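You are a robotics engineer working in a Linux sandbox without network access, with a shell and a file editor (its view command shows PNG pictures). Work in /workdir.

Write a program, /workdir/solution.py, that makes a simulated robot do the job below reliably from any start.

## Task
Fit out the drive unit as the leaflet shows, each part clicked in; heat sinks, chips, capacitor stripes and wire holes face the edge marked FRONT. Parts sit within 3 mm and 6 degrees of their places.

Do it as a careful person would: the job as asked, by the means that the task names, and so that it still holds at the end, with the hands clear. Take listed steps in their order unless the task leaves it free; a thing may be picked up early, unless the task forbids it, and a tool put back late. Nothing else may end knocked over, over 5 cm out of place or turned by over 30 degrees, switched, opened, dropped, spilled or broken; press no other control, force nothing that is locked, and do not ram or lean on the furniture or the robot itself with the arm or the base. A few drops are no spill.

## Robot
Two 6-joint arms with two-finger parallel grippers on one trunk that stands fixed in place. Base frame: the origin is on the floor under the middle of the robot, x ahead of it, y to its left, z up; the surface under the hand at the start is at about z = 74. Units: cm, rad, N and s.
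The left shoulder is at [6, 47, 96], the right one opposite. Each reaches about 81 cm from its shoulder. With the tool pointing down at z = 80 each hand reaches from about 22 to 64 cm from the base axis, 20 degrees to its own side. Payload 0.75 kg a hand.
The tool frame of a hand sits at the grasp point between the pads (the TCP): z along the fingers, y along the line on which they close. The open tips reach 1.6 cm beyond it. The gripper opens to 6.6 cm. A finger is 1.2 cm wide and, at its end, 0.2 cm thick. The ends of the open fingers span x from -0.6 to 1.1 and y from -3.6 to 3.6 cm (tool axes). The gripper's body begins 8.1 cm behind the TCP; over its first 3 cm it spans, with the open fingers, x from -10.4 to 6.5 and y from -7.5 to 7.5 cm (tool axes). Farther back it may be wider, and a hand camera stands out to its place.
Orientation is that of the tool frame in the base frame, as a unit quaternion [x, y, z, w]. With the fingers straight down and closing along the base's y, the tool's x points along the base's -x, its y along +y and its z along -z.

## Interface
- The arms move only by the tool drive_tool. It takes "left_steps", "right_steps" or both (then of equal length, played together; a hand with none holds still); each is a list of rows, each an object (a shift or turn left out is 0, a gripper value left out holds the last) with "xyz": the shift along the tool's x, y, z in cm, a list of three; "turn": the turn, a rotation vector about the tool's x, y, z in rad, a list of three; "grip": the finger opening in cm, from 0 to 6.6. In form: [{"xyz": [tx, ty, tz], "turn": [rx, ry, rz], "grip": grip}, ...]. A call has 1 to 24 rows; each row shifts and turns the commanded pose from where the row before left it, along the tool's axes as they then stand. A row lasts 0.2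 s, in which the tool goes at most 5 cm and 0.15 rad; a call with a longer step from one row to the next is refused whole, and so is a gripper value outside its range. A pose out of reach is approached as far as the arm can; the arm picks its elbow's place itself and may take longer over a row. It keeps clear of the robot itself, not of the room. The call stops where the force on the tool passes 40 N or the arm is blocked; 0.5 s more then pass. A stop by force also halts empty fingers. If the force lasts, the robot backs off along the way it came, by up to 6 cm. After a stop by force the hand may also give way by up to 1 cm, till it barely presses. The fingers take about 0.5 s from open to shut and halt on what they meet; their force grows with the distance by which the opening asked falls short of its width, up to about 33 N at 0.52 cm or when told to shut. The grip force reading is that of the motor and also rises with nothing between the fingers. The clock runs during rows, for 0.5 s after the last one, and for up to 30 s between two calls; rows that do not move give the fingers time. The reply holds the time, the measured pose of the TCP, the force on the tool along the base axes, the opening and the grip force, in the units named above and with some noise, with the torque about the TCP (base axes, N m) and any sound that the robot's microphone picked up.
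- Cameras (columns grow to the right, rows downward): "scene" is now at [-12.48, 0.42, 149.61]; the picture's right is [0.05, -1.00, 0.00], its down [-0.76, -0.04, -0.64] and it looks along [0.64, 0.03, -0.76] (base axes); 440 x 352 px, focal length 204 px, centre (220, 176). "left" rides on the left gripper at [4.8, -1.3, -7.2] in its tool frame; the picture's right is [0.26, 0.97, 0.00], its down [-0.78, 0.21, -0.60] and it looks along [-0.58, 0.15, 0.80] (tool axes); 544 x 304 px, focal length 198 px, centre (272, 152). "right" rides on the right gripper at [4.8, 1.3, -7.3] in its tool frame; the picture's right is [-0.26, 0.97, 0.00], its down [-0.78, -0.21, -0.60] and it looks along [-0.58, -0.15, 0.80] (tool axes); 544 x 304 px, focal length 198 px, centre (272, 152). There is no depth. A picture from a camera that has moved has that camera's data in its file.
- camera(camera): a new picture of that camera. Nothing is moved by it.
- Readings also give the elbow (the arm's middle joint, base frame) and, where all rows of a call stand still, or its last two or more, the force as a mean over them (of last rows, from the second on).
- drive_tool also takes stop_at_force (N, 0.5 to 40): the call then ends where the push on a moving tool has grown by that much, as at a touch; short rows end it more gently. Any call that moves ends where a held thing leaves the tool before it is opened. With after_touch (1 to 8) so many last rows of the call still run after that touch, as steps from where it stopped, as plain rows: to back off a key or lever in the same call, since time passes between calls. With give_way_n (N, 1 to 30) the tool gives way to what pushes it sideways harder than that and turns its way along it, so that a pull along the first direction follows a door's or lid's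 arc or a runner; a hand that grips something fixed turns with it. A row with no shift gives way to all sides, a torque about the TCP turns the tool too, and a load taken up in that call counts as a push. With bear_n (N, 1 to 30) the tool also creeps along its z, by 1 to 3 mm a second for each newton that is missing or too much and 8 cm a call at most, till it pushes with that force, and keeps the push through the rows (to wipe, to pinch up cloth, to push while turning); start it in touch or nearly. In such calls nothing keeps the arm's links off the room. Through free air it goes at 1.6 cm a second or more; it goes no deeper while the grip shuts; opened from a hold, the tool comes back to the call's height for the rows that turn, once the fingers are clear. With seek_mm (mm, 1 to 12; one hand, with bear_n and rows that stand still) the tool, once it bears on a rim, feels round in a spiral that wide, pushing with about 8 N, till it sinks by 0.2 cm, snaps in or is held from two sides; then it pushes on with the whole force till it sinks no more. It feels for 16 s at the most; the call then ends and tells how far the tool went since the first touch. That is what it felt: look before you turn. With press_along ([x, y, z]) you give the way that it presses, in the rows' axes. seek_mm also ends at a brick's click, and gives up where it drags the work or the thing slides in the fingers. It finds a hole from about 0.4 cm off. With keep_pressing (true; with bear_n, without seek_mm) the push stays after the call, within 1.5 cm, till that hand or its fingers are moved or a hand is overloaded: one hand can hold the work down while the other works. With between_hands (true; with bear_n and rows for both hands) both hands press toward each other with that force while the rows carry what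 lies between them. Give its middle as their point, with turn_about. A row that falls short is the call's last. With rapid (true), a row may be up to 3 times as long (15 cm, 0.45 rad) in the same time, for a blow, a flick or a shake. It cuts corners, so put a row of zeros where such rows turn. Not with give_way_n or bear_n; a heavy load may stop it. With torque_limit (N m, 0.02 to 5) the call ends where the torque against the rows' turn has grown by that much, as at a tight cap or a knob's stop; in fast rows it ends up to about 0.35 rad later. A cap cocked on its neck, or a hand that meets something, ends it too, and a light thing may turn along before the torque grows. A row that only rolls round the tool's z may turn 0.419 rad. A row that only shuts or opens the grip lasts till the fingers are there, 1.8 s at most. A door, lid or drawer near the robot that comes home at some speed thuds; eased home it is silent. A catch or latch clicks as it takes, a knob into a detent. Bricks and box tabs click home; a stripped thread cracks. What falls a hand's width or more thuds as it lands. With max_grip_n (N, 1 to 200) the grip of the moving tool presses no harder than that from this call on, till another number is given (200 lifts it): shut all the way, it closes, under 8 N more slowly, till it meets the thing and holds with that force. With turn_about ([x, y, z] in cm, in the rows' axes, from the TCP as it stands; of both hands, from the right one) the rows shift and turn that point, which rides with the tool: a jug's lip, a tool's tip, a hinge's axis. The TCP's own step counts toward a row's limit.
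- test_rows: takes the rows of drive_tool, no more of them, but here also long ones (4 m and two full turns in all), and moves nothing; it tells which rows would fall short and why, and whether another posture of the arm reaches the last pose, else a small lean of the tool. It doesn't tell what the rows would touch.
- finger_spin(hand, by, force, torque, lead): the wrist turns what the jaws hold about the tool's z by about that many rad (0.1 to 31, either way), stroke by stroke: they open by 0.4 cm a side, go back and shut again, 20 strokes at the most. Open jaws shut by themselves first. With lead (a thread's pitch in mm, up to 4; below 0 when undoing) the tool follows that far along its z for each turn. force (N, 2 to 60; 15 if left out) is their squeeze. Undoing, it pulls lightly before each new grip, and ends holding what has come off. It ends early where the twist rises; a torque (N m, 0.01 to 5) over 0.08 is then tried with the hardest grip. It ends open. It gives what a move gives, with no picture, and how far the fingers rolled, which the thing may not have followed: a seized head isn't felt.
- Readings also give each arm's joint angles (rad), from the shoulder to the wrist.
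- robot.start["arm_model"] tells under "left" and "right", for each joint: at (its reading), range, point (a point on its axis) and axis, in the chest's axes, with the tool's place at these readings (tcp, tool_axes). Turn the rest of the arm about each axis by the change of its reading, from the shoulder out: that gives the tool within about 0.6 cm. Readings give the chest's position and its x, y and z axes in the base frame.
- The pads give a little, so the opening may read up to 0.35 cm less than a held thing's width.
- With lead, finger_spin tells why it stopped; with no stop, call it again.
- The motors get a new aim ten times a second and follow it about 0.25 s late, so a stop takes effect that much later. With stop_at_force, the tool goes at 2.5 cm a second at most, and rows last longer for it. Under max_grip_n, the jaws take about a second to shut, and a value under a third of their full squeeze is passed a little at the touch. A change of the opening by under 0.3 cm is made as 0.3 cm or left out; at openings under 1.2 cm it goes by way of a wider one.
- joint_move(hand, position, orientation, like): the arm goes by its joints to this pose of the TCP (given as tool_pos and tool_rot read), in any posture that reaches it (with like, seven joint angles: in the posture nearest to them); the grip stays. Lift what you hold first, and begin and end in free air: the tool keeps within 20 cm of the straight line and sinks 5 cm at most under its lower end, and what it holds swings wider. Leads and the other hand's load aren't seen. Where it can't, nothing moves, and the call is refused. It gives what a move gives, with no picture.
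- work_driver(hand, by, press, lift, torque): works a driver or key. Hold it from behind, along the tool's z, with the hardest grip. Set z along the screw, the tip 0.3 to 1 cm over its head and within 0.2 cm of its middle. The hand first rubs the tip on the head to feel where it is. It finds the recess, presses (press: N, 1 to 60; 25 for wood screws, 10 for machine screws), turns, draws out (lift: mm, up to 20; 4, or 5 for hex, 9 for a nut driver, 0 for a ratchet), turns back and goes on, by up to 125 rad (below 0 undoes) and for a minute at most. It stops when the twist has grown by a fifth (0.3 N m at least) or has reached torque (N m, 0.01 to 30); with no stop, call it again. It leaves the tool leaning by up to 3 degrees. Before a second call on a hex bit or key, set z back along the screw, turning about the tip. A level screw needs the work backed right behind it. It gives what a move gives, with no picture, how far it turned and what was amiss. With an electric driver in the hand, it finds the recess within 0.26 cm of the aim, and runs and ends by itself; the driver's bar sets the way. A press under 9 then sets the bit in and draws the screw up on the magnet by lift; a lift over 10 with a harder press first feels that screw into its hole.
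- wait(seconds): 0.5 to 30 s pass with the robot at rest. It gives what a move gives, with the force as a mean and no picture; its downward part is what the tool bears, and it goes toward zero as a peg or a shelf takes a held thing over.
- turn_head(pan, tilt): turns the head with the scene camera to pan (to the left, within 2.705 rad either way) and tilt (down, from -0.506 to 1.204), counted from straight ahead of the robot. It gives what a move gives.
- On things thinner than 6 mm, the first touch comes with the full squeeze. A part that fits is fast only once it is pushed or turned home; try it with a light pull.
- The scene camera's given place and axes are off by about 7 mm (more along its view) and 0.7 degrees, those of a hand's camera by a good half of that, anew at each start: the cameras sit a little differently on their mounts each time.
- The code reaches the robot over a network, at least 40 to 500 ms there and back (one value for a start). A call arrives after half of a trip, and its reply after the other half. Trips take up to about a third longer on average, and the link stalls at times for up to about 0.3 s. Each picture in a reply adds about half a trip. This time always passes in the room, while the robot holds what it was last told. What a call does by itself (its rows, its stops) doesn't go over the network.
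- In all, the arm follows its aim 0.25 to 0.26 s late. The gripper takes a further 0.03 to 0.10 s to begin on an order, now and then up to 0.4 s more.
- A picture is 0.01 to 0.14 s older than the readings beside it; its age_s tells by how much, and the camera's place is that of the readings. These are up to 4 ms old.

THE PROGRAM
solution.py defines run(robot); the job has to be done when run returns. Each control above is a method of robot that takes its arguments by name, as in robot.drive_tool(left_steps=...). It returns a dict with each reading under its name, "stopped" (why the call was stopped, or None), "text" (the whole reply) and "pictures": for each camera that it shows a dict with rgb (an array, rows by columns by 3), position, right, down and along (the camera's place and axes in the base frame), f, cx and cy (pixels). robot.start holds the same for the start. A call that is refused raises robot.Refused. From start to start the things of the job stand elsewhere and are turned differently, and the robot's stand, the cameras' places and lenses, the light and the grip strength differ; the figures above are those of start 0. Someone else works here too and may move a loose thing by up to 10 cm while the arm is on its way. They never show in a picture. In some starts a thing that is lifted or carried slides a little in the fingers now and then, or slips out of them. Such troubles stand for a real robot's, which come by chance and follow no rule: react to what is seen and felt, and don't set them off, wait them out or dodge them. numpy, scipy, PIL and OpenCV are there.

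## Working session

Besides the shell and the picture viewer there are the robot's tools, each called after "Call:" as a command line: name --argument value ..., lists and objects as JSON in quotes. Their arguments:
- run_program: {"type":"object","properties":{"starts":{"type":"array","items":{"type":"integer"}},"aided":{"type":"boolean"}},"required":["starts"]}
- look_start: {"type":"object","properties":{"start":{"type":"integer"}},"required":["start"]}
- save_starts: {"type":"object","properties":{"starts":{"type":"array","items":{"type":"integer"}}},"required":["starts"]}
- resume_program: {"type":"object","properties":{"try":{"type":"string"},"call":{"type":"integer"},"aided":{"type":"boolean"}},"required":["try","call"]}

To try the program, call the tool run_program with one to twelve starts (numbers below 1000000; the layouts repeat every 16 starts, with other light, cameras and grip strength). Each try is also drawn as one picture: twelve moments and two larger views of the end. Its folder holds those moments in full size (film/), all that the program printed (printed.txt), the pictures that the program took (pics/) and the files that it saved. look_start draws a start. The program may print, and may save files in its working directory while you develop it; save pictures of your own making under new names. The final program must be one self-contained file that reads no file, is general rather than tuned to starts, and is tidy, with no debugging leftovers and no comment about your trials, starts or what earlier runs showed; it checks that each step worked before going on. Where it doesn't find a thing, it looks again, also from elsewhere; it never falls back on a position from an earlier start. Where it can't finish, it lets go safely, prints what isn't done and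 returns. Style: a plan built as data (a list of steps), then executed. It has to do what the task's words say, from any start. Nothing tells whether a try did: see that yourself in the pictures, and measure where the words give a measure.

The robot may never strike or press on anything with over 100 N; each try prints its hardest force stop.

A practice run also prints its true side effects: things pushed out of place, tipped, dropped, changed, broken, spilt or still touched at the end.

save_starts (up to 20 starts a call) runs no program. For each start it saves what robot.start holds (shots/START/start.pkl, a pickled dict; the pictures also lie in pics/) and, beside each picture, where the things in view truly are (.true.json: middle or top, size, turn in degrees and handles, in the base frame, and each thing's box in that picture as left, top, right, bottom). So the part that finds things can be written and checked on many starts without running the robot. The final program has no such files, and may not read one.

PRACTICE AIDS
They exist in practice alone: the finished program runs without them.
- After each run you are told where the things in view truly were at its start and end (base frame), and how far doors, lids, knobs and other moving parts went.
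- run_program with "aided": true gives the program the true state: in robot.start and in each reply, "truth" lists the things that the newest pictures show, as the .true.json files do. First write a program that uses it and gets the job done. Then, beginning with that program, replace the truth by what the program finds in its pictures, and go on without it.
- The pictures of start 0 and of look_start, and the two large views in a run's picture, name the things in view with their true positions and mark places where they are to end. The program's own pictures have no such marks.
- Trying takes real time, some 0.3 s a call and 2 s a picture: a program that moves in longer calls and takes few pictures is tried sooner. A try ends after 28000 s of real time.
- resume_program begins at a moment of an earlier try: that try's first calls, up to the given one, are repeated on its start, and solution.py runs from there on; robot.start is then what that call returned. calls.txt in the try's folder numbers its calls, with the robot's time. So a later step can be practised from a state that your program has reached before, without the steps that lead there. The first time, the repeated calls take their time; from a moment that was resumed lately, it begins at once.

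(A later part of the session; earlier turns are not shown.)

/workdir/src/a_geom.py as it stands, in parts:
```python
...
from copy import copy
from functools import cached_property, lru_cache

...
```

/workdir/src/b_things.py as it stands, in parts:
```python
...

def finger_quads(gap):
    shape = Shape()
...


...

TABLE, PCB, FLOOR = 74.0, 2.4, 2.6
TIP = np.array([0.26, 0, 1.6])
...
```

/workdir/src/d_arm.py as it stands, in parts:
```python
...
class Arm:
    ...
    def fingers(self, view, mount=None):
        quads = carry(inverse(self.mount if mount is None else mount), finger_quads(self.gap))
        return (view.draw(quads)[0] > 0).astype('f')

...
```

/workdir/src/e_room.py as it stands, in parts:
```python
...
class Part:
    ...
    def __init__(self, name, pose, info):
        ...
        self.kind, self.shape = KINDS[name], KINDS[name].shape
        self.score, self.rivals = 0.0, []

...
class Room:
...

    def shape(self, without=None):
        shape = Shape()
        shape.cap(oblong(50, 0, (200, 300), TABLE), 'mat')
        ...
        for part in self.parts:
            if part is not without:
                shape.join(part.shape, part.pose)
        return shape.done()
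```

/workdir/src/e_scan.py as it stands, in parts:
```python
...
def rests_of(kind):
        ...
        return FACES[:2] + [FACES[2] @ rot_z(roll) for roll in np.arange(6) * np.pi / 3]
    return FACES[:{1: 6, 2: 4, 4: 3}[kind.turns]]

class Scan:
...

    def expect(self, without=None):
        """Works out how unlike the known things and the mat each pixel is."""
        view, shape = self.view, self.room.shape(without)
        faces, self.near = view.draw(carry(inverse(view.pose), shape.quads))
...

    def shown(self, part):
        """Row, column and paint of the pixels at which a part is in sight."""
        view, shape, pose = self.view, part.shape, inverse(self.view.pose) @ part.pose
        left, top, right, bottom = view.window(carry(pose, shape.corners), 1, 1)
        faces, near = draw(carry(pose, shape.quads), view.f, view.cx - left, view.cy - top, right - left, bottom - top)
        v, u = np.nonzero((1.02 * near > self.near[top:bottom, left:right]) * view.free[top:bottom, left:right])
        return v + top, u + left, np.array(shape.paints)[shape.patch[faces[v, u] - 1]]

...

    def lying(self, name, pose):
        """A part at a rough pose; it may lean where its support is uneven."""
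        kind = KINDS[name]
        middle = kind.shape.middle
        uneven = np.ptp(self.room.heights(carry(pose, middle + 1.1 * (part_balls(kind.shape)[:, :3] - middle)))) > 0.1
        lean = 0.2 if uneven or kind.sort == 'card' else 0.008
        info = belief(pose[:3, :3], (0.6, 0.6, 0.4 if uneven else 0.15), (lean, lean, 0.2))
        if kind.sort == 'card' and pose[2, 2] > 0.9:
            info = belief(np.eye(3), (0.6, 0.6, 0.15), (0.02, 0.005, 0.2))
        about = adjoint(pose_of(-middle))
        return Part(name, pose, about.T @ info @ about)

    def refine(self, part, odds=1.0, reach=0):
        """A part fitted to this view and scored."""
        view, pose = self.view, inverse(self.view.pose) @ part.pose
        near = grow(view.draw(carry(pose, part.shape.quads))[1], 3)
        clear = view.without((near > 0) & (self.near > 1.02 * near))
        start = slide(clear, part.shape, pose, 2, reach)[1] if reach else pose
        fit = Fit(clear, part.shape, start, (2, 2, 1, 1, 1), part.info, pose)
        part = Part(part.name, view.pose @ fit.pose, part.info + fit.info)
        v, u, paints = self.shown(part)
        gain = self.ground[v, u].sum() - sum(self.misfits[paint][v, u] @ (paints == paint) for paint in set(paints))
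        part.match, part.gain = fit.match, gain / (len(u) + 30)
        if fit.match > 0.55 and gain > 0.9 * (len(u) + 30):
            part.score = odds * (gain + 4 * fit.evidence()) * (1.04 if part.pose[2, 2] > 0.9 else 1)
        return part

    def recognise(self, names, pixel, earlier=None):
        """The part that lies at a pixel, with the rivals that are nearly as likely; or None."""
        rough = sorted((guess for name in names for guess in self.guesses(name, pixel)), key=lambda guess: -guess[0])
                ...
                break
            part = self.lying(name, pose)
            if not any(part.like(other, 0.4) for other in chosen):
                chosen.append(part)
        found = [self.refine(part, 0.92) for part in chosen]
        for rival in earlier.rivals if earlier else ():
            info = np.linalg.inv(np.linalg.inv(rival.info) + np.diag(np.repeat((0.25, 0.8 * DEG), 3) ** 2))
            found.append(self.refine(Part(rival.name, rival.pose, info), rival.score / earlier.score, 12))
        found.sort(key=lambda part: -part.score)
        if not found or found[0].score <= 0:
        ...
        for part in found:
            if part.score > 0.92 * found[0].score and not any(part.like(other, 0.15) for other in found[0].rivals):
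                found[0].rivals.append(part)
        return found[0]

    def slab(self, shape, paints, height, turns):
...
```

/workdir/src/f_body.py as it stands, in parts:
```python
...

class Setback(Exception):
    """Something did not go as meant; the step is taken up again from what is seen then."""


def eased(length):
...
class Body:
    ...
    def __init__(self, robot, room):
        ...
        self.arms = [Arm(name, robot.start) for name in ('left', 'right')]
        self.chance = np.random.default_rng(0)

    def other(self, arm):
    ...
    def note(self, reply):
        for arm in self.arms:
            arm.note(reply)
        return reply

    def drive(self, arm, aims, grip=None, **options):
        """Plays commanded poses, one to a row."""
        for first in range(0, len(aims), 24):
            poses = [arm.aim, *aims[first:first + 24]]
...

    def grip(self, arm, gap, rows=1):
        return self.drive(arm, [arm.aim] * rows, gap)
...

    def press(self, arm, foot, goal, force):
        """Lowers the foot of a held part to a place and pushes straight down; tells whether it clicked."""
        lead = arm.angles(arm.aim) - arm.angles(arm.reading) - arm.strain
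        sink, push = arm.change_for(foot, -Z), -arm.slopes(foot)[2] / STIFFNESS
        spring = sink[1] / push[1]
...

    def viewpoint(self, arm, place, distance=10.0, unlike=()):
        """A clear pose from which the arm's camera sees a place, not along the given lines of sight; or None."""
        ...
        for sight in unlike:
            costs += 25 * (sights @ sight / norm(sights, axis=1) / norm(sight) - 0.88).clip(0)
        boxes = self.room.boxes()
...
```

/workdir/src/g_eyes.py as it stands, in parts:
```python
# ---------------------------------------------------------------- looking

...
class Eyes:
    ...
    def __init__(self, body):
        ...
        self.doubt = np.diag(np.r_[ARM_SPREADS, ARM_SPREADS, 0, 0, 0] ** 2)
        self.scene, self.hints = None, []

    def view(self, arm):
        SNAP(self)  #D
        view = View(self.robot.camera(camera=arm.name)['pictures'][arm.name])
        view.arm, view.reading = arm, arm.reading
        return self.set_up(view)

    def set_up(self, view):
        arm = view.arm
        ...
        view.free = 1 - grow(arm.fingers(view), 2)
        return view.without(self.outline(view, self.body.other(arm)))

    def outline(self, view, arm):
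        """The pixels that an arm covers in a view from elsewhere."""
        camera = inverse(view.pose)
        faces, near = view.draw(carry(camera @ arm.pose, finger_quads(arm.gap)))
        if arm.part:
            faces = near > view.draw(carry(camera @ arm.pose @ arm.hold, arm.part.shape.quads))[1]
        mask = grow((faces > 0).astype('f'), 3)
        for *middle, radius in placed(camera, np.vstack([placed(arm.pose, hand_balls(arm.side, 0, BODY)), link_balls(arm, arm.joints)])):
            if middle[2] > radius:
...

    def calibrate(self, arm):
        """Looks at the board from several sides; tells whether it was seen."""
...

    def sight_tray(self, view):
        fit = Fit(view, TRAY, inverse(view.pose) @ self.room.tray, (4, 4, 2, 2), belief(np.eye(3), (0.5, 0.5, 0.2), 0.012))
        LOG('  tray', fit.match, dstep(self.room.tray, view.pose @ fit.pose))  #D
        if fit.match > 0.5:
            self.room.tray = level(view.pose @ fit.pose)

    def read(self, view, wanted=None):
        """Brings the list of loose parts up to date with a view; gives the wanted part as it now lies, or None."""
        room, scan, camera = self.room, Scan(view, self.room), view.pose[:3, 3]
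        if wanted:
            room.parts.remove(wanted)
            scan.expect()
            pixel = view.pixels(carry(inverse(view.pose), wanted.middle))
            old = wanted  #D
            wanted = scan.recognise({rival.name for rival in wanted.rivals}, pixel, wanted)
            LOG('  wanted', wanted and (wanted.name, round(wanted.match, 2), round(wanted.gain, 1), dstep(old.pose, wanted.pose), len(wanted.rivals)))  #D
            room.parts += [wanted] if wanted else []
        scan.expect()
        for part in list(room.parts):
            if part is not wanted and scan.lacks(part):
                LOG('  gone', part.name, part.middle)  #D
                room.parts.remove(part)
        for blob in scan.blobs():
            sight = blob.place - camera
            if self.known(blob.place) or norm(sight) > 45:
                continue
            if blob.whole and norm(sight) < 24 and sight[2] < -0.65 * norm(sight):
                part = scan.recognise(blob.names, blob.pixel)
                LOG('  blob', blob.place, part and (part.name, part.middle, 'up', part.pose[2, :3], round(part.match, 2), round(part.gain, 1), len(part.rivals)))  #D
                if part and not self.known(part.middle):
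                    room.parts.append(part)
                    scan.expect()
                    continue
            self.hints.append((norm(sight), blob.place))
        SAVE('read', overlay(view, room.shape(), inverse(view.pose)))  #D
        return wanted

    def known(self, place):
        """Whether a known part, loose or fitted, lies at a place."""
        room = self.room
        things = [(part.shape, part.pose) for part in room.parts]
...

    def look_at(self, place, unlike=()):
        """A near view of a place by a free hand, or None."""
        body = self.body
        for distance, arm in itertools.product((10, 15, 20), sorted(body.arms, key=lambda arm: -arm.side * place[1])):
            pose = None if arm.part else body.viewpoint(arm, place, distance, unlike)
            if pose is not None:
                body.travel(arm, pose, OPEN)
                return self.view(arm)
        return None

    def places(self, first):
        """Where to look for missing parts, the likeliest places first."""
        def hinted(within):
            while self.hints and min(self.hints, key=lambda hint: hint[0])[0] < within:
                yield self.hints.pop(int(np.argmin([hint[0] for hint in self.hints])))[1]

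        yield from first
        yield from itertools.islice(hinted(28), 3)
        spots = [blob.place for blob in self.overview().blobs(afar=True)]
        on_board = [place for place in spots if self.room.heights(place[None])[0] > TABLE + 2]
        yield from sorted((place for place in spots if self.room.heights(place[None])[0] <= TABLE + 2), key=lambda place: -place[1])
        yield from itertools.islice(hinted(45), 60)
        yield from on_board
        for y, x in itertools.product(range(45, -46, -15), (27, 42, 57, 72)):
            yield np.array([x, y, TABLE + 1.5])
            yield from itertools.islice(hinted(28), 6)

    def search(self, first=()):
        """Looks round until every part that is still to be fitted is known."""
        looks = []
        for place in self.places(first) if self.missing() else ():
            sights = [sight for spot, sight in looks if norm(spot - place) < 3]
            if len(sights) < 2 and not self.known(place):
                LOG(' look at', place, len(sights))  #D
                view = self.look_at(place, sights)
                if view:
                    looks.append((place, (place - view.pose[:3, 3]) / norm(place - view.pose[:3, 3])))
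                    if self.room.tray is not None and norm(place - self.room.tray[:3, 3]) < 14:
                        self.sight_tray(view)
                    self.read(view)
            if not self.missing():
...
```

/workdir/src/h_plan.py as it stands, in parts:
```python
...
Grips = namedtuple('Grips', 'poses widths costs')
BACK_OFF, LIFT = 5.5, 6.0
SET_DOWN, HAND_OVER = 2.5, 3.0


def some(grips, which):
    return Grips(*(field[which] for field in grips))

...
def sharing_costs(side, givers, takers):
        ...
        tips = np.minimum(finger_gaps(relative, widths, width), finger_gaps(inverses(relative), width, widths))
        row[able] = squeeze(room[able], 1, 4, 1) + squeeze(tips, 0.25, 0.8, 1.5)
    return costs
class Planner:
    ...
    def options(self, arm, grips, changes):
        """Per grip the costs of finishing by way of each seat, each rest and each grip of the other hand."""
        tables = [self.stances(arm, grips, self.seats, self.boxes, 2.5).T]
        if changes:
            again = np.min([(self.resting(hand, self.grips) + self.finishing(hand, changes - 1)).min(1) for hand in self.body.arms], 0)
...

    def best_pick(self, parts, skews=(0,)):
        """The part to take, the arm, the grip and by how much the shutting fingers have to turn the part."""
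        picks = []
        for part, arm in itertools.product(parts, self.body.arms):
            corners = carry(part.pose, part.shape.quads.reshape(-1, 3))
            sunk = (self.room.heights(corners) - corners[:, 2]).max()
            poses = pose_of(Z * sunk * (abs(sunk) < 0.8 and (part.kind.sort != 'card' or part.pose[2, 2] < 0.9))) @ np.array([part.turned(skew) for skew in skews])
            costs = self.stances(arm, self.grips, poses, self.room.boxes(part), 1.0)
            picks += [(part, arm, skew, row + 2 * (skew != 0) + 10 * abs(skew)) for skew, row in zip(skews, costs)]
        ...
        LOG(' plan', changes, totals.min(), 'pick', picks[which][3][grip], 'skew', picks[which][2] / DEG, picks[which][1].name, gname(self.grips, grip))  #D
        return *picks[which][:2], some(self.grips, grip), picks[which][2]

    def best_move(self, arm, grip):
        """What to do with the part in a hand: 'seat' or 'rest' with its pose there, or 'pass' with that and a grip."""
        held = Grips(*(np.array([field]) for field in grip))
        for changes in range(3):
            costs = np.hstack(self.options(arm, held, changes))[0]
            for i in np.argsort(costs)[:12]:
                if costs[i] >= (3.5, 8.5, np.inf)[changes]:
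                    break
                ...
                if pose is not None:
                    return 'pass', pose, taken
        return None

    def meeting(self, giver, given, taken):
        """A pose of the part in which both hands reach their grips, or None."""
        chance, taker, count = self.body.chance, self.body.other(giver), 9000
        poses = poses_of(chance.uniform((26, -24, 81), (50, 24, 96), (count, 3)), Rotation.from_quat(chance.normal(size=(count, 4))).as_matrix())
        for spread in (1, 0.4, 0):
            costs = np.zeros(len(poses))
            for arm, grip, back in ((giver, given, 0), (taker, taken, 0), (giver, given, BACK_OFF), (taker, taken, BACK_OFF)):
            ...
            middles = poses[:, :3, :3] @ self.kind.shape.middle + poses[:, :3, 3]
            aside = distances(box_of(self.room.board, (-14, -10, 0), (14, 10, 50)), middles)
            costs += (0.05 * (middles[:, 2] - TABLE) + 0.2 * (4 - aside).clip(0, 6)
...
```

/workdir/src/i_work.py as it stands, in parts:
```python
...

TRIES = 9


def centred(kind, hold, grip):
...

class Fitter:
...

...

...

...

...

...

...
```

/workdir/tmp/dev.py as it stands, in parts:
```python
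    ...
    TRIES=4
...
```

```bash
cd /workdir && cp -r src /tmp/src_014 && PYTHONPATH=tmp python3 - <<'E'
from sub import sub
import re
def between(path,a,b,new):
    s=open(path).read();i=s.index(a);j=s.index(b,i) if b else len(s);open(path,'w').write(s[:i]+new+s[j:])
open('tmp/sub.py','a').write('''
def between(path,a,b,new):
    s=open(path).read();i=s.index(a);j=s.index(b,i) if b else len(s);open(path,'w').write(s[:i]+new+s[j:])
''')
between('src/b_things.py','def finger_quads','# ------','''def hand_shape(gap, sections=11, part=None, hold=None):
    """The fingers, from their tips back to a section, with what they hold."""
    shape = Shape()
    for side in (1, -1):
        loops = finger_loops(gap, side)[:sections]
        for upper, lower in zip(loops, loops[1:]):
            shape.band(lower, upper, 'black')
        shape.cap(loops[0], 'black')
    if part:
        shape.join(part.shape, hold)
    return shape.done()


''')
sub('src/d_arm.py',('finger_quads(self.gap)','hand_shape(self.gap).quads'))
sub('src/e_room.py',("self.score, self.rivals = 0.0, []","self.score, self.rivals, self.looks, self.sunk = 0.0, [], 0, 0.0"),
("    def shape(self, without=None):\n",'''    def lying(self, name, pose):
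        """A part at a rough pose; it may lean where its support is uneven."""
        kind = KINDS[name]
        middle = kind.shape.middle
        uneven = np.ptp(self.heights(carry(pose, middle + 1.1 * (part_balls(kind.shape)[:, :3] - middle)))) > 0.1
        lean = 0.2 if uneven or kind.sort == 'card' else 0.008
        info = belief(pose[:3, :3], (0.6, 0.6, 0.4 if uneven else 0.2), (lean, lean, 0.2))
        if kind.sort == 'card' and pose[2, 2] > 0.9:
            info = belief(np.eye(3), (0.6, 0.6, 0.2), (0.02, 0.005, 0.2))
        about = adjoint(pose_of(-middle))
        return Part(name, pose, about.T @ info @ about)

    def add(self, part):
        """Lists a part as resting on its support, and keeps how much lower it was seen."""
        corners = carry(part.pose, part.shape.quads.reshape(-1, 3))
        sunk = (np.minimum(self.heights(corners), self.heights(0.6 * corners + 0.4 * part.middle)) - corners[:, 2]).max()
        if part.kind.sort == 'card' and part.pose[2, 2] > 0.9:
            sunk = TABLE + SLOT_FLOOR - part.pose[2, 3]
        part.sunk = sunk if abs(sunk) < 1.2 else 0.0
        for rival in part.rivals:
            rival.pose = shifted(rival.pose, part.sunk * Z)
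        self.parts.append(part)

    def off_board(self, places):
        """How far places lie beside the board."""
        return distances(box_of(self.board, (-14, -10, -50), (14, 10, 50)), places)

    def shape(self):
'''),
("""            if part is not without:
                shape.join(part.shape, part.pose)
""","""            shape.join(part.shape, part.pose)
"""))
sub('src/b_things.py',("TABLE, PCB, FLOOR = 74.0, 2.4, 2.6","TABLE, PCB, FLOOR, SLOT_FLOOR = 74.0, 2.4, 2.6, 0.4"))
between('src/e_scan.py','    def lying(','    def refine(','')
sub('src/e_scan.py',("def expect(self, without=None):","def expect(self):"),("self.room.shape(without)","self.room.shape()"),
("    def shown(self, part):\n",'''    def hides(self, part, near):
        """Where a known thing is well in front of a part that has these inverse depths."""
        return self.near > near * (1 + self.near * (0.3 if part.kind.sort == 'card' and part.pose[2, 2] > 0.9 else 1.2))

    def shown(self, part):
'''),
('''        left, top, right, bottom = view.window(carry(pose, shape.corners), 1, 1)
        faces, near = draw(carry(pose, shape.quads), view.f, view.cx - left, view.cy - top, right - left, bottom - top)
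        v, u = np.nonzero((1.02 * near > self.near[top:bottom, left:right]) * view.free[top:bottom, left:right])
        return v + top, u + left, np''','''        faces, near = view.draw(carry(pose, shape.quads))
        v, u = np.nonzero(faces * ~self.hides(part, near) * view.free)
        return v, u, np'''),
("(near > 0) & (self.near > 1.02 * near)","(near > 0) & self.hides(part, near)"),
("part = self.lying(name, pose)","part = self.room.lying(name, pose)"),
("self.refine(part, 0.92)","self.refine(part, 0.9)"),
('''        for rival in earlier.rivals if earlier else ():
            info = np.linalg.inv(np.linalg.inv(rival.info) + np.diag(np.repeat((0.25, 0.8 * DEG), 3) ** 2))
            found.append(self.refine(Part(rival.name, rival.pose, info), rival.score / earlier.score, 12))
''','''        found += [self.follow(rival, rival.score / earlier.score) for rival in earlier.rivals] if earlier else []
'''),
("    def recognise(",'''    def follow(self, part, odds=1.0):
        """A part that is known from another view, fitted to this one."""
        info = np.linalg.inv(np.linalg.inv(part.info) + np.diag(np.repeat((0.35, 0.8 * DEG), 3) ** 2))
        return self.refine(Part(part.name, part.pose, info), odds, 14)

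    def recognise('''),
("part.score > 0.92 * found[0].score","part.score > 0.82 * found[0].score"),
("                found[0].rivals.append(part)\n","                found[0].rivals.append(part)\n        found[0].looks = earlier.looks + 1 if earlier else 1\n"))
sub('src/h_plan.py',('''            corners = carry(part.pose, part.shape.quads.reshape(-1, 3))
            sunk = (self.room.heights(corners) - corners[:, 2]).max()
            poses = pose_of(Z * sunk * (abs(sunk) < 0.8 and (part.kind.sort != 'card' or part.pose[2, 2] < 0.9))) @ np.array([part.turned(skew) for skew in skews])
''','''            poses = np.array([part.turned(skew) for skew in skews])
'''),
('''            aside = distances(box_of(self.room.board, (-14, -10, 0), (14, 10, 50)), middles)
''',''),("(4 - aside)","(4 - self.room.off_board(middles))"),
("squeeze(tips, 0.25, 0.8, 1.5)","squeeze(tips, 0.3, 0.9, 3)"),
('''        tables = [self.stances(arm, grips, self.seats, self.boxes, 2.5).T]
''','''        sights = (grips.poses @ arm.mount)[:, :3, 3] - self.kind.shape.middle
        foot_hidden = squeeze(norm(sights[:, :2], axis=1) / norm(sights, axis=1), 0, 0.45, 2)
        tables = [(self.stances(arm, grips, self.seats, self.boxes, 2.5) + foot_hidden).T]
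'''),
('''    def best_move(self, arm, grip):
        """What to do with the part in a hand: 'seat' or 'rest' with its pose there, or 'pass' with that and a grip."""
''','''    def best_move(self, arm, regrip):
        """What to do with the part in a hand: 'seat' or 'rest' with its pose there, or 'pass' with that and a grip."""
        grip = Grips(inverse(arm.hold), arm.gap + 0.1, 0)
'''),
('''            for i in np.argsort(costs)[:12]:
''','''            costs[:len(self.seats)] += 12 * regrip
            for i in np.argsort(costs)[:12]:
'''),
('''                    return 'pass', pose, taken
        return None
''','''                    return 'pass', pose, taken
        return 'rest', self.any_rest(arm)

    def any_rest(self, arm):
        """A pose in which the held part touches the mat at a free spot, with the fingers pointing down."""
        spot = min(self.rests[:, :3, 3], key=lambda spot: abs(norm(spot[:2] - arm.shoulder[:2]) - 42))
        pose = pose_of(spot, DOWN @ arm.hold[:3, :3])
        return shifted(pose, (TABLE - carry(pose, self.kind.shape.quads)[..., 2].min()) * Z)
'''),
("return *picks[which][:2], some(self.grips, grip), picks[which][2]","return *picks[which][:3], some(self.grips, grip)"),
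('"""The part to take, the arm, the grip and by how much the shutting fingers have to turn the part."""','"""The part to take, the arm, by how much the shutting fingers have to turn the part, and the grip."""'),
("    def best_pick(",'''    def pick_cost(self, part, arm, pose, grip):
        return self.stances(arm, Grips(*(np.array([field]) for field in grip)), pose[None], self.room.boxes(part), 1.0)[0, 0]

    def best_pick('''))

sub('src/f_body.py',("        self.chance = np.random.default_rng(0)\n","        self.chance, self.clicks = np.random.default_rng(0), 0\n"),
('''            arm.note(reply)
        return reply
''','''            arm.note(reply)
            if reply['stopped']:
                arm.aim, arm.strain = arm.reading, np.zeros(6)
        self.clicks += 'snap' in reply['text']
        return reply
'''))
between('src/f_body.py','    def drive(','    def grip(','''    def play(self, arm, rows, **options):
        try:
            return self.note(self.robot.drive_tool(**{f'{arm.name}_steps': rows}, **options))
        except self.robot.Refused as refusal:
            raise Setback(str(refusal)) from None

    def drive(self, arm, aims, grip=None):
        """Plays commanded poses, one to a row."""
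        for first in range(0, len(aims), 24):
            poses = [arm.aim, *aims[first:first + 24]]
            steps = [step_between(a, b).tolist() for a, b in zip(poses, poses[1:])]
            rows = [dict(xyz=step[:3], turn=step[3:]) for step in steps]
            if grip is not None and first == 0:
                rows[0]['grip'] = float(grip)
            reply = self.play(arm, rows)
            if reply['stopped']:
                raise Setback(reply['stopped'])
            if 'out of reach' in reply['text']:
                # A stop makes the commanded pose known again.
                arm.aim = arm.reading
                self.play(arm, [dict(xyz=[0, 0, -0.25])] * 4 + [dict(xyz=[0, 0, 0.25])] * 4, stop_at_force=0.5)
                raise Setback(f'the {arm.name} arm fell short')
            arm.aim = poses[-1]
            for change in np.diff(arm.angles(np.array(poses)), axis=0):
                arm.strain = np.clip(arm.strain + change, -PLAY, PLAY)
        return reply

''')
between('src/f_body.py','    def press(','    def viewpoint(','''    def press(self, arm, foot, goal, rim, force):
        """Steers the foot of a held part down past a rim to a place and pushes, up to a force; tells whether it clicked."""
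        lead = arm.angles(arm.aim) - arm.angles(arm.reading) - arm.strain
        sink, push = arm.change_for(foot, -Z), -arm.slopes(foot)[2] / STIFFNESS
        spring, clicks = sink[1] / push[1], self.clicks
        load, share, pauses, owed = 0.0, 0.8, 5, -0.5 * arm.strain * (0, 0, 1, 0, 0, 0)
        for _ in range(32):
            miss = goal - carry(arm.pose, foot)
            steering = load < 4 and -miss[2] > rim - 0.35
            step = 0.22 if steering else 0.3 if load < 5 else 0.45
            if steering and pauses and -miss[2] < rim + 0.45 and norm(miss[:2]) > 0.14:
                step, pauses = 0.04, pauses - 1
            aside = arm.change_for(foot, 0.75 * miss[:2] * steering)
            play = np.clip(arm.strain + 8 * aside, -PLAY, PLAY) - arm.strain
            ahead = step * (share * sink + (1 - share) * spring * push * (load > 1))
            change = aside + play * (1, 0, 0, 0, 0, 0) + owed + ahead
            change[1] = step * sink[1]
            felt = self.turn(arm, change, 2)[f'{arm.name}_contact_force'][2] - 2
            sunk = goal[2] - miss[2] - carry(arm.pose, foot)[2]
            gained = max(0.0, min(load + (step - sunk) * spring, felt)) - load
            load, share = load + gained, np.clip(sunk / step, 0.15, 0.9) if step > 0.1 else 0.7
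            owed = gained * push + (sunk * sink - ahead) * (not steering)
            LOG('  press', carry(arm.pose, foot) - goal, 'load', load, felt, step)  #D
            if self.clicks > clicks or load > force or felt > force + 6 or miss[2] + sunk > 1.0:
                break
        self.drive(arm, [arm.aim] * 2)
        self.turn(arm, arm.angles(arm.reading) + lead - arm.angles(arm.aim), 3)
        arm.strain = np.zeros(6)
        return self.clicks > clicks

    def lift(self, arm):
        """Raises a hand, first with a light pull; tells whether what it holds came along."""
        start = arm.pose
        for _ in range(2):
            self.glide(arm, shifted(start, 1.3 * Z))
            if arm.pose[2, 3] > start[2, 3] + 0.55:
                self.glide(arm, shifted(start, LIFT * Z))
                return True
        self.turn(arm, arm.angles(arm.reading) - arm.angles(arm.aim), 4)
        return False

''')
sub('src/f_body.py',("        self.drive(arm, [arm.aim] * 2)\n",""),
('''            else:
                break

    def press''','''            else:
                break
        if norm((carry(pose, point) - carry(arm.pose, point)) / np.add(within, (0.5, 0.5, 0.9))) > 1:
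            raise Setback(f'the {arm.name} hand does not get to its place')

    def press'''))

sub('src/g_eyes.py',('''    def view(self, arm):
''','''    def view(self, arm, offer=False):
        """A picture by a hand's camera; the other hand's fingers count as in the way unless they offer a part."""
'''),("        return self.set_up(view)\n\n    def set_up(self, view):","        return self.set_up(view, offer)\n\n    def set_up(self, view, offer=False):"),
("self.outline(view, self.body.other(arm)))","self.outline(view, self.body.other(arm), not offer))"),
("def outline(self, view, arm):","def outline(self, view, arm, fingers=True):"),
('''        faces, near = view.draw(carry(camera @ arm.pose, finger_quads(arm.gap)))
        if arm.part:
            faces = near > view.draw(carry(camera @ arm.pose @ arm.hold, arm.part.shape.quads))[1]
        mask = grow((faces > 0).astype('f'), 3)
''','''        faces, _ = view.draw(carry(camera @ arm.pose, hand_shape(arm.gap, 11, arm.part, arm.hold).quads))
        mask = grow(np.float32(faces * fingers > 0), 3)
'''),
("self.scene, self.hints = None, []","self.scene, self.hints, self.lost = None, [], []"),
("    def calibrate(",'''    def keep_board(self, view):
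        """The board's pose in a view that ought to show it well; it is sought anew if it has been moved."""
        pose = self.sight_board(view)
        if pose is None:
            self.put_board(self.room.board)
            pose = self.sight_board(view)
        if pose is None:
            self.body.glide(view.arm, shifted(view.arm.pose, 4 * Z))
            self.find_board()
            raise Setback('the drive unit is not where it was')
        return pose

    def calibrate('''))
between('src/g_eyes.py','    def sight_tray(','    def known(','''    def sight_tray(self, view):
        fit = Fit(view, TRAY, inverse(view.pose) @ self.room.tray, (4, 4, 2, 2), belief(np.eye(3), (0.5, 0.5, 0.3), 0.012))
        LOG('  tray', fit.match, dstep(self.room.tray, view.pose @ fit.pose))  #D
        if fit.match > 0.55:
            self.room.tray = level(view.pose @ fit.pose)

    def read(self, view, wanted=None):
        """Brings the room up to date with a view; gives the wanted part as it now lies, or None."""
        room = self.room
        for shape, pose, sight in ((board_shape(room.filled), room.board, self.sight_board), (TRAY, room.tray, self.sight_tray)):
            if pose is not None and ((view.draw(carry(inverse(view.pose) @ pose, shape.quads))[0] > 0) * view.free).mean() > 0.07:
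                sight(view)
        scan = Scan(view, room)
        if wanted:
            room.parts.remove(wanted)
            self.follow_neighbours(scan, wanted.middle)
            scan.expect()
            pixel = view.pixels(carry(inverse(view.pose), wanted.middle))
            old = wanted  #D
            wanted = scan.recognise({rival.name for rival in wanted.rivals}, pixel, wanted)
            LOG('  wanted', wanted and (wanted.name, round(wanted.match, 2), round(float(wanted.gain), 1), dstep(old.pose, wanted.pose), len(wanted.rivals)))  #D
            if wanted:
                room.add(wanted)
        scan.expect()
        LOG('  gone', [part.name for part in room.parts if part is not wanted and scan.lacks(part)])  #D
        room.parts = [part for part in room.parts if part is wanted or not scan.lacks(part)]
        for blob in scan.blobs():
            self.explain(scan, blob)
        SAVE('read', overlay(view, room.shape(), inverse(view.pose)))  #D
        return wanted

    def follow_neighbours(self, scan, place):
        """Corrects the places of the parts round a place."""
        for part in [part for part in self.room.parts if norm(part.middle - place) < 6.5]:
            self.room.parts.remove(part)
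            scan.expect()
            seen = scan.follow(part)
            if seen.score and seen.match > 0.7 and norm(seen.middle - part.middle) < 1.5:
                for rival, shift in itertools.product(part.rivals, [(seen.middle - part.middle) * (1, 1, 0)]):
                    rival.pose = shifted(rival.pose, shift)
            self.room.parts.append(part)

    def explain(self, scan, blob):
        """Lists the part that a spot shows, or keeps the spot for a nearer look."""
        sight, missing = blob.place - scan.view.pose[:3, 3], self.missing()
        on_board = self.room.off_board(blob.place) < 0
        names = [name for name in blob.names if name in missing or not on_board]
        if not names or self.known(blob.place) or norm(sight) > 45:
            return
        if blob.whole and norm(sight) < 24 and sight[2] < -0.65 * norm(sight):
            part = scan.recognise(names, blob.pixel)
            LOG('  blob', blob.place, part and (part.name, part.middle, 'up', part.pose[2, :3], round(part.match, 2), round(float(part.gain), 1), len(part.rivals)))  #D
            if part and not self.known(part.middle) and (part.match > 0.7 and part.gain > 1.4 or part.name in missing and not on_board):
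                self.room.add(part)
                scan.expect()
                return
        self.hints.append((norm(sight) + 10 * on_board, blob))

''')
between('src/g_eyes.py','    def look_at(',None,'''    def look_at(self, place, unlike=()):
        """A near view of a place by a free hand, or None."""
        body = self.body
        for distance, arm in itertools.product((10, 15, 20), sorted(body.arms, key=lambda arm: -arm.side * place[1])):
            if norm(body.other(arm).pose[:3, 3] - place) < 30:
                body.park(body.other(arm))
            pose = body.viewpoint(arm, place, distance, unlike)
            if pose is not None:
                body.travel(arm, pose, OPEN)
                return self.view(arm)
        return None

    def places(self, names, thorough):
        """Where to look for parts of these names, the likeliest places first."""
        def hinted(within, most):
            for _ in range(most):
                hints = [hint for hint in self.hints if hint[0] < within and not self.known(hint[1].place)
                         and set(hint[1].names) & set(self.missing()) & names]
                if hints:
                    place = min(hints, key=lambda hint: hint[0])[1].place
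                    self.hints = [hint for hint in self.hints if norm(hint[1].place - place) > 3]
                    yield place

        yield from self.lost
        yield from hinted(34, 3)
        blobs = sorted(self.overview().blobs(afar=True), key=lambda blob: (not names & set(blob.names), -blob.place[1]))
        yield from (blob.place for blob in blobs if self.room.off_board(blob.place) > 0)
        yield from hinted(45 if thorough else 24, 8)
        yield from (np.array([x, 44 * side, TABLE + 1.5]) for side in (1, -1) for x in (34, 48))
        yield from hinted(45 if thorough else 24, 4)
        if thorough:
            over = carry(self.room.board, list(itertools.product((-9, 0, 9), (-5, 5), [PCB + 1])))
            for place in itertools.chain(over, ((x, y, TABLE + 1.5) for y in range(60, -61, -15) for x in (24, 40, 56, 72))):
                yield np.array(place)
                yield from hinted(34, 2)

    def search(self, name=None):
        """Looks round for all parts that are still to be fitted, or everywhere for one of a name."""
        def found():
            return any(part.name == name for part in self.room.parts) if name else not self.missing()

        looks = []
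        for place in self.places({name} if name else set(KINDS), bool(name)) if self.lost or not found() else ():
            sights = [sight for spot, sight in looks if norm(spot - place) < 3]
            if len(sights) < 2 and not self.known(place):
                LOG(' look at', place, len(sights))  #D
                view = self.look_at(place, sights)
                if view:
                    looks.append((place, place - view.pose[:3, 3]))
                    self.read(view)
            if found():
                break
        self.lost = []

    def make_sure(self, part):
        """Looks at a part from more sides while it might lie another way round."""
        sights = []
        while part and len(part.rivals) > 1 and len(sights) < 3:
            LOG(' make sure', part.name, [round(float(r.score / part.score), 2) for r in part.rivals])  #D
            view = self.look_at(part.middle, sights)
            if not view:
                break
            sights.append(part.middle - view.pose[:3, 3])
            part = self.read(view, part)


''')
sub('src/f_body.py',("/ norm(sight) - 0.88).clip(0)","/ norm(sight) - 0.8).clip(0)"))
sub('src/h_plan.py',("BACK_OFF, LIFT = 5.5, 6.0\n",""))
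sub('src/f_body.py',("moving\n\n\nclass Setback","moving\n\nBACK_OFF, LIFT = 5.5, 6.0\n\n\nclass Setback"))
E
python3 - <<'E'
import sys;sys.path.insert(0,'/workdir/tmp')
from sub import *
between('/workdir/src/i_work.py','class Fitter:',None,'''class Fitter:
    """Carries out the steps of the plan."""

    def __init__(self, robot):
        self.room = Room()
        self.body = Body(robot, self.room)
        self.eyes = Eyes(self.body)
        self.presses = 0

    def go(self, arm, pose, grip=None):
        """Travels to a pose, with the other arm out of the way."""
        self.body.park(self.body.other(arm))
        self.body.travel(arm, pose, grip)

    def take(self, arm, part, pose, grip, excess):
        """Shuts the fingers on a part that is at a pose; tells whether their opening fits it."""
        self.body.grip(arm, 0)
        LOG('  shut', arm.gap, grip.widths, dstep(inverse(grip.poses), inverse(arm.pose) @ pose))  #D
        if not max(EMPTY, 0.6 * grip.widths - 0.6) < arm.gap < grip.widths + excess:
            return False
        arm.part, arm.hold, self.presses = part, centred(part.kind, inverse(arm.pose) @ pose, grip), 0
        return True

    def let_go(self, arm, away, spare=0.8):
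        """Opens the fingers a little and draws the hand back to a pose."""
        arm.part = None
        self.body.grip(arm, opening(arm.gap, spare + 0.1))
        self.body.glide(arm, away)

    def check_hold(self, arm, spread=1.0):
        """Looks at the part in a hand, follows it if it has slid and raises if it is gone."""
        if arm.gap < EMPTY:
            raise Setback(f'the {arm.part.name} left the fingers')
        view, part = self.eyes.view(arm), arm.part
        pose = inverse(arm.mount) @ arm.hold
        about = adjoint(pose_of(0.5 * Z - TIP) @ arm.hold)
        swivel = 0.07 if part.kind.sort in ROUND else 0.025
        firm, loose = (about.T @ np.diag(np.array(spreads) ** -2.0) @ about for spreads in (
            spread * np.array([0.1, 0.04, 0.1, 0.01, swivel, 0.01]), (0.5, 0.1, 0.5, 0.02, 0.2, 0.02)))
        fit = Fit(view, part.shape, pose, (2, 2, 2, 1, 1), firm)
        starts = [pose] + [stepped(pose, np.linalg.solve(about, (0, 0, 0, 0, turn, 0))) for turn in (-0.15, 0.15)]
        starts.append(slide(view, part.shape, pose, 2, 24)[1])
        slid = max((Fit(view, part.shape, start, (4, 4, 2, 2, 2), loose, pose) for start in starts), key=Fit.evidence)
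        slid = Fit(view, part.shape, slid.pose, (2, 1, 1), loose, pose)
        LOG('  hold', arm.gap, 'firm', fit.match, round(fit.evidence()), dstep(pose, fit.pose), 'loose', slid.match, round(slid.evidence()), dstep(pose, slid.pose))  #D
        if slid.evidence() > 1.1 * max(fit.evidence(), 0) + 50:
            LOG('  SLID')  #D
            fit = slid
        view.im = overlay(view, part.shape, fit.pose); SAVE('hold', view.im)  #D
        if fit.match > 0.3:
            arm.hold = arm.mount @ fit.pose
        return view

    def pick(self, planner, planned, arm, skew, grip):
        body, cost = self.body, planner.pick_cost(planned, arm, planned.turned(skew), grip)
        self.go(arm, backed_off(planned.turned(skew) @ grip.poses), opening(grip.widths, 3.5))
        part = self.eyes.read(self.eyes.view(arm), planned)
        if not part:
            self.eyes.lost.append(planned.middle)
            raise Setback(f'the {planned.name} is not where it was')
        if len(part.rivals) > 1 and part.looks < 4:
            return self.eyes.make_sure(part)
        pose = min(part.turned(skew) @ twins_of(part.kind), key=lambda twin: apart(twin, planned.turned(skew))[1])
        LOG('  cost', cost, planner.pick_cost(part, arm, pose, grip), 'sunk', part.sunk)  #D
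        if not part.like(planned, 0.15, 1) or norm(part.middle - planned.middle) > 1.5:
            return None
        if planner.pick_cost(part, arm, pose, grip) > cost + 0.3 * part.looks:
            return None
        spares = np.array([1.6, 1.3, 1.0, 0.7]) + 3 * abs(skew)
        boxes = [box for box in self.room.boxes(part) if box is not BENCH]
        room = clearance(boxes, placed(backed_off(pose @ grip.poses, 0.3), hand_balls(arm.side, opening(grip.widths, spares))))
        gap = opening(grip.widths, spares[np.argmax(np.minimum(room, 0.5) + spares / 5 * (room > 0.2))])
        pose = shifted(pose, -part.sunk * Z)
        goal = pose @ grip.poses
        body.glide(arm, backed_off(goal, 2.6), grip=gap)
        body.settle(arm, backed_off(goal, 2.3), within=(0.15, 0.15, 0.6), moves=2)
        body.settle(arm, goal)
        if not self.take(arm, part, pose, grip, 0.5):
            body.grip(arm, gap)
            raise Setback(f'the fingers missed the {part.name}')
        self.room.parts.remove(part)
        if not body.lift(arm):
            self.let_go(arm, backed_off(goal))
            raise Setback(f'the {part.name} does not come up')
        return self.check_hold(arm, 1 + 20 * abs(skew))

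    def set_down(self, arm, pose):
        body, part = self.body, arm.part
        self.go(arm, shifted(pose @ inverse(arm.hold), LIFT * Z))
        self.check_hold(arm, 0.4)
        body.settle(arm, shifted(pose @ inverse(arm.hold), 0.8 * Z), within=(1, 1, 0.6), moves=2)
        body.press(arm, arm.hold[:3, 3], np.r_[carry(arm.pose, arm.hold[:3, 3])[:2], pose[2, 3]], -1, 4)
        rested = self.room.lying(part.name, pose_of((arm.pose @ arm.hold)[:3, 3], pose[:3, :3]))
        rested.score, rested.rivals = 1.0, [rested]
        self.room.add(rested)
        self.let_go(arm, backed_off(arm.pose), 1.4)

    def hand_over(self, giver, pose, grip):
        body, taker = self.body, self.body.other(giver)
        self.go(giver, pose @ inverse(giver.hold))
        self.check_hold(giver, 0.4)
        part, hand, away = giver.part, giver.pose, pose_of(-BACK_OFF * Z)
        shape = hand_shape(giver.gap, 5, part, giver.hold)
        body.travel(taker, hand @ giver.hold @ grip.poses @ away, opening(grip.widths, 3.0))
        for spread, back in ((0.6, 2.5), (0.2, 0)):
            view = self.eyes.view(taker, offer=True)
            expected = inverse(view.pose) @ hand
            prior = belief(np.eye(3), spread, 0.03 * spread)
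            fit = max((Fit(view, shape, start, (2, 2, 2, 1, 1), prior, expected)
                       for start in (expected, slide(view, shape, expected, 2, 50 * spread)[1])), key=Fit.evidence)
            LOG('  offered', fit.match, dstep(expected, fit.pose)); SAVE('offer', overlay(view, shape, fit.pose))  #D
            if fit.match < 0.4:
                raise Setback(f'the {taker.name} hand does not make out the {part.name}')
            hand = view.pose @ fit.pose
            goal = hand @ giver.hold @ grip.poses @ pose_of(-back * Z)
            body.glide(taker, goal, grip=opening(grip.widths, 1.3))
            body.settle(taker, goal, within=np.full(3, 0.12 + 0.08 * back), moves=4)
        if giver.gap < EMPTY or not self.take(taker, part, hand @ giver.hold, grip, 0.04):
            self.let_go(taker, taker.pose @ away, max(grip.widths - taker.gap, 0) + 1.2)
            raise Setback(f'the {taker.name} hand missed the {part.name}')
        self.let_go(giver, giver.pose @ away, 1.2)
        body.park(giver)
        self.check_hold(taker, 1.5)

    def insert(self, arm, step, seat):
        body, rim = self.body, KINDS[step.part].socket.top - FLOOR
        self.go(arm, shifted(self.room.board @ seat @ inverse(arm.hold), LIFT * Z))
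        for height, within in ((1.9, (0.3, 0.3, 0.7)), (0.8, (0.15, 0.15, 0.5))):
            pose = self.eyes.keep_board(view := self.check_hold(arm, 0.4)) @ seat
            SAVE('hold', overlay(view, board_shape(self.room.filled), view.fit.pose, im=view.im, col=(255, 255, 0)))  #D
            over = shifted(pose @ inverse(arm.hold), (rim + height) * Z)
            if norm((over - arm.pose)[:2, 3]) > 1:
                body.glide(arm, shifted(over, (arm.pose - over)[2, 3] * Z))
            body.settle(arm, over, arm.hold[:3, 3], within)
        LOG('  over', dstep(pose, arm.pose @ arm.hold))  #D
        aside = body.chance.normal(0, 0.1, 3) * (1, 1, 0) * (self.presses > 1)
        self.presses += 1
        clicked = body.press(arm, arm.hold[:3, 3], pose[:3, 3] + aside, rim, min(20 + 4 * self.presses, 30))
        LOG('  SEEN', step.part, clicked, dstep(pose, arm.pose @ arm.hold), 'lean', np.arccos(-arm.pose[2, 2]) / DEG, truly(step, arm))  #D
        if not clicked and body.lift(arm):
            raise Setback(f'the {step.part} did not click in')
        if not clicked and (arm.pose @ arm.hold - pose)[2, 3] > 0.35:
            raise Setback(f'the {step.part} is jammed')
        self.room.filled += (step,)
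        self.let_go(arm, backed_off(arm.pose))

    def advance(self, step, whim):
        """Does the next thing that brings a step nearer to its end; tells whether it is done."""
        arm = next((arm for arm in self.body.arms if arm.part), None)
        if arm:
            move, *details = Planner(self.body, step, whim).best_move(arm, self.presses >= 3)
            {'seat': partial(self.insert, step=step), 'rest': self.set_down, 'pass': self.hand_over}[move](arm, *details)
        else:
            self.eyes.search(step.part)
            parts = [part for part in self.room.parts if part.name == step.part]
            if not parts:
                raise Setback(f'no {step.part} is in sight')
            planner = Planner(self.body, step, whim)
            self.pick(planner, *planner.best_pick(parts))
        return step in self.room.filled

    def recover(self):
        """Notes a part that has been lost, and draws the hands back from each other and from the bench."""
        body = self.body
        for arm in body.arms:
            if arm.part and arm.gap < EMPTY:
                place = carry(arm.pose, TIP)
                self.eyes.lost.append(np.r_[place[:2], self.room.heights(place[None]) + 1])
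                arm.part = None
        for arm in sorted(body.arms, key=lambda arm: bool(arm.part)):
            low = TABLE + 8 - carry(arm.pose, TIP)[2]
            with suppress(Setback):
                if apart(arm.pose, body.other(arm).pose)[0] < 7:
                    body.glide(arm, arm.pose @ pose_of(-BACK_OFF * Z))
                elif low > 1:
                    body.glide(arm, shifted(arm.pose, low * Z) if arm.part else backed_off(arm.pose, low + 1))

    def persist(self, attempt):
        """Repeats an attempt, with more variety after each setback, until it tells that it is done."""
        setbacks = 0
        for _ in range(4 * TRIES):
            try:
                if attempt(0.4 * setbacks):
                    return True
            except Setback as setback:
                print(setback)
                LOG('SETBACK', setback)  #D
                self.recover()
                setbacks += 1
                if setbacks == TRIES:
                    break
        return False

    def prepare(self, _):
        if self.eyes.scene is None:
            self.eyes.get_bearings()
        self.eyes.search()
        return True

    def clear_away(self, _):
        """Puts down what is still held and takes the hands out of the way."""
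        for arm in self.body.arms:
            if arm.part:
                step = next(step for step in PLAN if step.part == arm.part.name)
                self.set_down(arm, Planner(self.body, step).any_rest(arm))
            self.body.park(arm, OPEN)
        return True


def run(robot):
    robot = record(robot)  #D
    fitter = Fitter(robot)
    if fitter.persist(fitter.prepare):
        for step in PLAN:
            LOG('STEP', step, 'cpu', time.process_time())  #D
            if not fitter.persist(partial(fitter.advance, step)):
                if fitter.persist(fitter.clear_away): continue  #D
                break
    fitter.persist(fitter.clear_away)
    left = [step.part for step in PLAN if step not in fitter.room.filled]
    print('Not fitted: ' + ', '.join(left) if left else 'All parts are clicked in.')
    LOG('END', left, 'cpu', time.process_time())  #D
''')
sub('/workdir/src/i_work.py',("TRIES = 9\n","TRIES = 12\nEMPTY = 0.08\nROUND = ('capacitor', 'choke')\n"),("in ('capacitor', 'choke') and","in ROUND and"),("def insert(self, arm, step, seat)","def insert(self, arm, seat, step)"))
sub('/workdir/src/a_geom.py',("cached_property, lru_cache","cached_property, lru_cache, partial"))
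sub('/workdir/tmp/dev.py',("TRIES=4","TRIES=6"),("def truly(step):\n","def truly(step,arm):\n    if 'truth' not in REC.start:return ''\n    REC.camera(camera=arm.name)\n"),
("def record(robot):\n","def print(*a,**k):\n    import builtins\n    if 'file' in k or not isinstance(a[0],Setback):builtins.print(*a,**k)\ndef record(robot):\n"))
E
sed -i 's/if .file. in k or not isinstance(a\[0\],Setback)/if "file" in k or not a or not isinstance(a[0],Setback)/' tmp/dev.py; sh tmp/mk.sh; python3 -m pyflakes solution.py 2>&1 | head; python3 - <<'E'
exec(open('/workdir/tmp/lib.py').read())
quiet(True)
import traceback
for c in (25,31,33,41,53):
    F=restore('014_start1',c);t=time.time();F.eyes.hints=[];F.eyes.read(F.eyes.view(F.arm));print(time.time()-t,[(p.name,round(p.sunk,2)) for p in F.room.parts[-3:]])
F=restore('014_start1',222);p=[p for p in F.room.parts if p.name=='control card'][0];F.eyes.hints=[];F.eyes.read(F.eyes.view(F.arm),p)
P=Planner(F.body,PLAN[3]);x=P.best_pick([p for p in F.room.parts if p.name=='control card']);print(P.pick_cost(x[0],x[1],x[0].pose,x[3]))
F=restore('014_start1',444);P=Planner(F.body,PLAN[8]);print(P.best_move(F.arm,False)[0],P.best_move(F.arm,True)[0],P.any_rest(F.arm))
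print(runof('014_start1')[0].R[1][2].keys())
E
```

```text
python3.13: No module named pyflakes
  tray 0.17 [-0.75  0.54  0.1  -0.56 -0.47  0.13]
  gone []
  blob [48.72 25.01 76.8 ] ('power card', array([47.52, 24.62, 76.74]), 'up', array([-0.  ,  0.01,  1.  ]), 0.9, 2.3, 1)
  blob [42.46 21.55 76.8 ] ('control card', array([42.08, 21.61, 77.03]), 'up', array([-0.,  0.,  1.]), 0.94, 2.0, 10)
  blob [48.54 18.11 76.8 ] ('power card', array([47.5 , 17.65, 76.91]), 'up', array([-0.01, -0.  ,  1.  ]), 0.83, 1.9, 1)
1.2248849868774414 [('power card', np.float64(0.26)), ('control card', np.float64(-0.03)), ('power card', np.float64(0.1))]
  board 0.84 1.34 [-0.62 -0.49 -0.09  0.16 -0.23  0.49]
  tray 0.43 [ 0.32 -0.02  0.72  0.27  0.61  0.26]
  gone []
  blob [61.19 15.88 75.5 ] ('relay', array([60.62, 16.26, 75.83]), 'up', array([-0.01, -0.01,  1.  ]), 0.89, 3.6, 2)
  blob [41.54 12.69 75.5 ] ('yellow fuse', array([40.6 , 12.21, 73.89]), 'up', array([-0.01,  1.  , -0.03]), 0.94, 3.8, 1)
  blob [53.71 15.83 75.5 ] ('blue fuse', array([53.54, 15.36, 73.94]), 'up', array([0.01, 1.  , 0.  ]), 0.94, 4.0, 1)
  blob [53.    6.33 77.9 ] None
1.3421380519866943 [('relay', np.float64(-0.02)), ('yellow fuse', np.float64(0.61)), ('blue fuse', np.float64(0.5))]
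  board 0.85 1.89 [-0.7  -0.59 -0.04 -0.08 -0.06  0.35]
  tray 0.34 [-0.1   0.27  0.14  0.85 -0.2   0.69]
  gone []
  blob [39.23  1.87 77.9 ] None
  blob [41.1  13.05 75.5 ] ('yellow fuse', array([40.84, 12.31, 74.18]), 'up', array([ 0.01,  1.  , -0.01]), 0.88, 1.5, 1)
  blob [39.74  6.87 77.9 ] None
1.3092901706695557 [('relay', 0.0), ('yellow fuse', 0.0), ('blue fuse', 0.0)]
  gone []
  blob [ 56.31 -29.48  75.5 ] ('capacitor', array([ 55.73, -30.09,  76.09]), 'up', array([-0.01,  0.01,  1.  ]), 0.93, 2.8, 1)
0.5291457176208496 [('capacitor', 0.0), ('2-way terminal block', 0.0), ('capacitor', np.float64(-0.08))]
  board 0.82 4.85 [-0.72 -0.5  -0.17  0.38 -0.7   0.57]
  tray 0.65 [ 0.48  0.04 -0.28 -0.07 -0.23 -0.42]
  gone ['control card']
  blob [41.76 12.88 75.5 ] ('yellow fuse', array([40.8 , 12.52, 74.  ]), 'up', array([-0.  ,  1.  , -0.05]), 0.94, 1.7, 1)
0.5482621192932129 [('3-way terminal block', 0.0), ('choke', 0.0), ('4-way terminal block', 0.0)]
  tray 0.42 [-0.5   0.08  0.28 -1.06 -1.06 -0.54]
  wanted ('control card', 0.89, 2.7, array([-0.56,  0.36, -0.08,  1.57, -0.75,  0.06]), 8)
  gone []
 plan 0 0.98 pick 0.36 skew 0.0 left close[0. 1. 0.] along[ 0.38  0.   -0.92] tip[ 0.2 -0.1  3.4]
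0.36261023273849224
 move 0 2.07 0
 move 1 4.25 4
seat rest [[ -0.43  -0.75  -0.5   37.  ]
 [  0.87  -0.49  -0.   -18.  ]
 [ -0.25  -0.44   0.87  74.62]
 [  0.     0.     0.     1.  ]]
dict_keys(['stopped', 'text', 'time', 'left_tool_pos', 'left_tool_rot', 'left_contact_force', 'left_moment', 'left_finger_gap', 'left_grip_force', 'left_joint angles', 'left_elbow', 'right_tool_pos', 'right_tool_rot', 'right_contact_force', 'right_moment', 'right_finger_gap', 'right_grip_force', 'right_joint angles', 'right_elbow', "left joints allow a turn about the tool's z of", 'chest position', 'chest axes', 'head pan, tilt', 'truth', 'pictures'])Traceback (most recent call last):
  File "<stdin>", line 226, in <module>
  File "/workdir/tmp/sub.py", line 2, in sub
    s=open('/workdir/'+p).read()
      ~~~~^^^^^^^^^^^^^^^
FileNotFoundError: [Errno 2] No such file or directory: '/workdir//workdir/src/i_work.py'
```

```bash
cd /workdir && PYTHONPATH=tmp python3 - <<'E'
from sub import *
sub('src/i_work.py',("TRIES = 9\n","TRIES = 12\nEMPTY = 0.08\nROUND = ('capacitor', 'choke')\n"),("in ('capacitor', 'choke') and","in ROUND and"),("def insert(self, arm, step, seat)","def insert(self, arm, seat, step)"))
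sub('src/a_geom.py',("cached_property, lru_cache","cached_property, lru_cache, partial"))
sub('tmp/dev.py',("TRIES=4","TRIES=6"),("def truly(step):\n","def truly(step,arm):\n    if 'truth' not in REC.start:return ''\n    REC.camera(camera=arm.name)\n"),
("def record(robot):\n","def print(*a,**k):\n    import builtins\n    if not a or not isinstance(a[0],Setback):builtins.print(*a,**k)\ndef record(robot):\n"))
sub('src/g_eyes.py',('''            if part and not self.known(part.middle) and (''','''            if part and self.known(part.middle):
                return
            if part and ('''))
sub('src/e_scan.py',("    return FACES[:{1","    if kind.paint == 'navy':\n        return FACES[::2]\n    return FACES[:{1"))
E
python3 - <<'E'
exec(open('/workdir/tmp/lib.py').read())
quiet(False);ims=[]
def SAVE(n,im):ims.append(im)
for c in (25,33,53,222):
    F=restore('014_start1',c);F.eyes.hints=[];F.eyes.read(F.eyes.view(F.arm))
mont(ims,'/workdir/tmp/m.png',2,.8)
print([t for t in layout(1) if 'tray' in t['name'] or 'rack' in t['name']],F.room.tray[:3,3])
E
```

```text
[] [39.6  24.94 74.  ]
```

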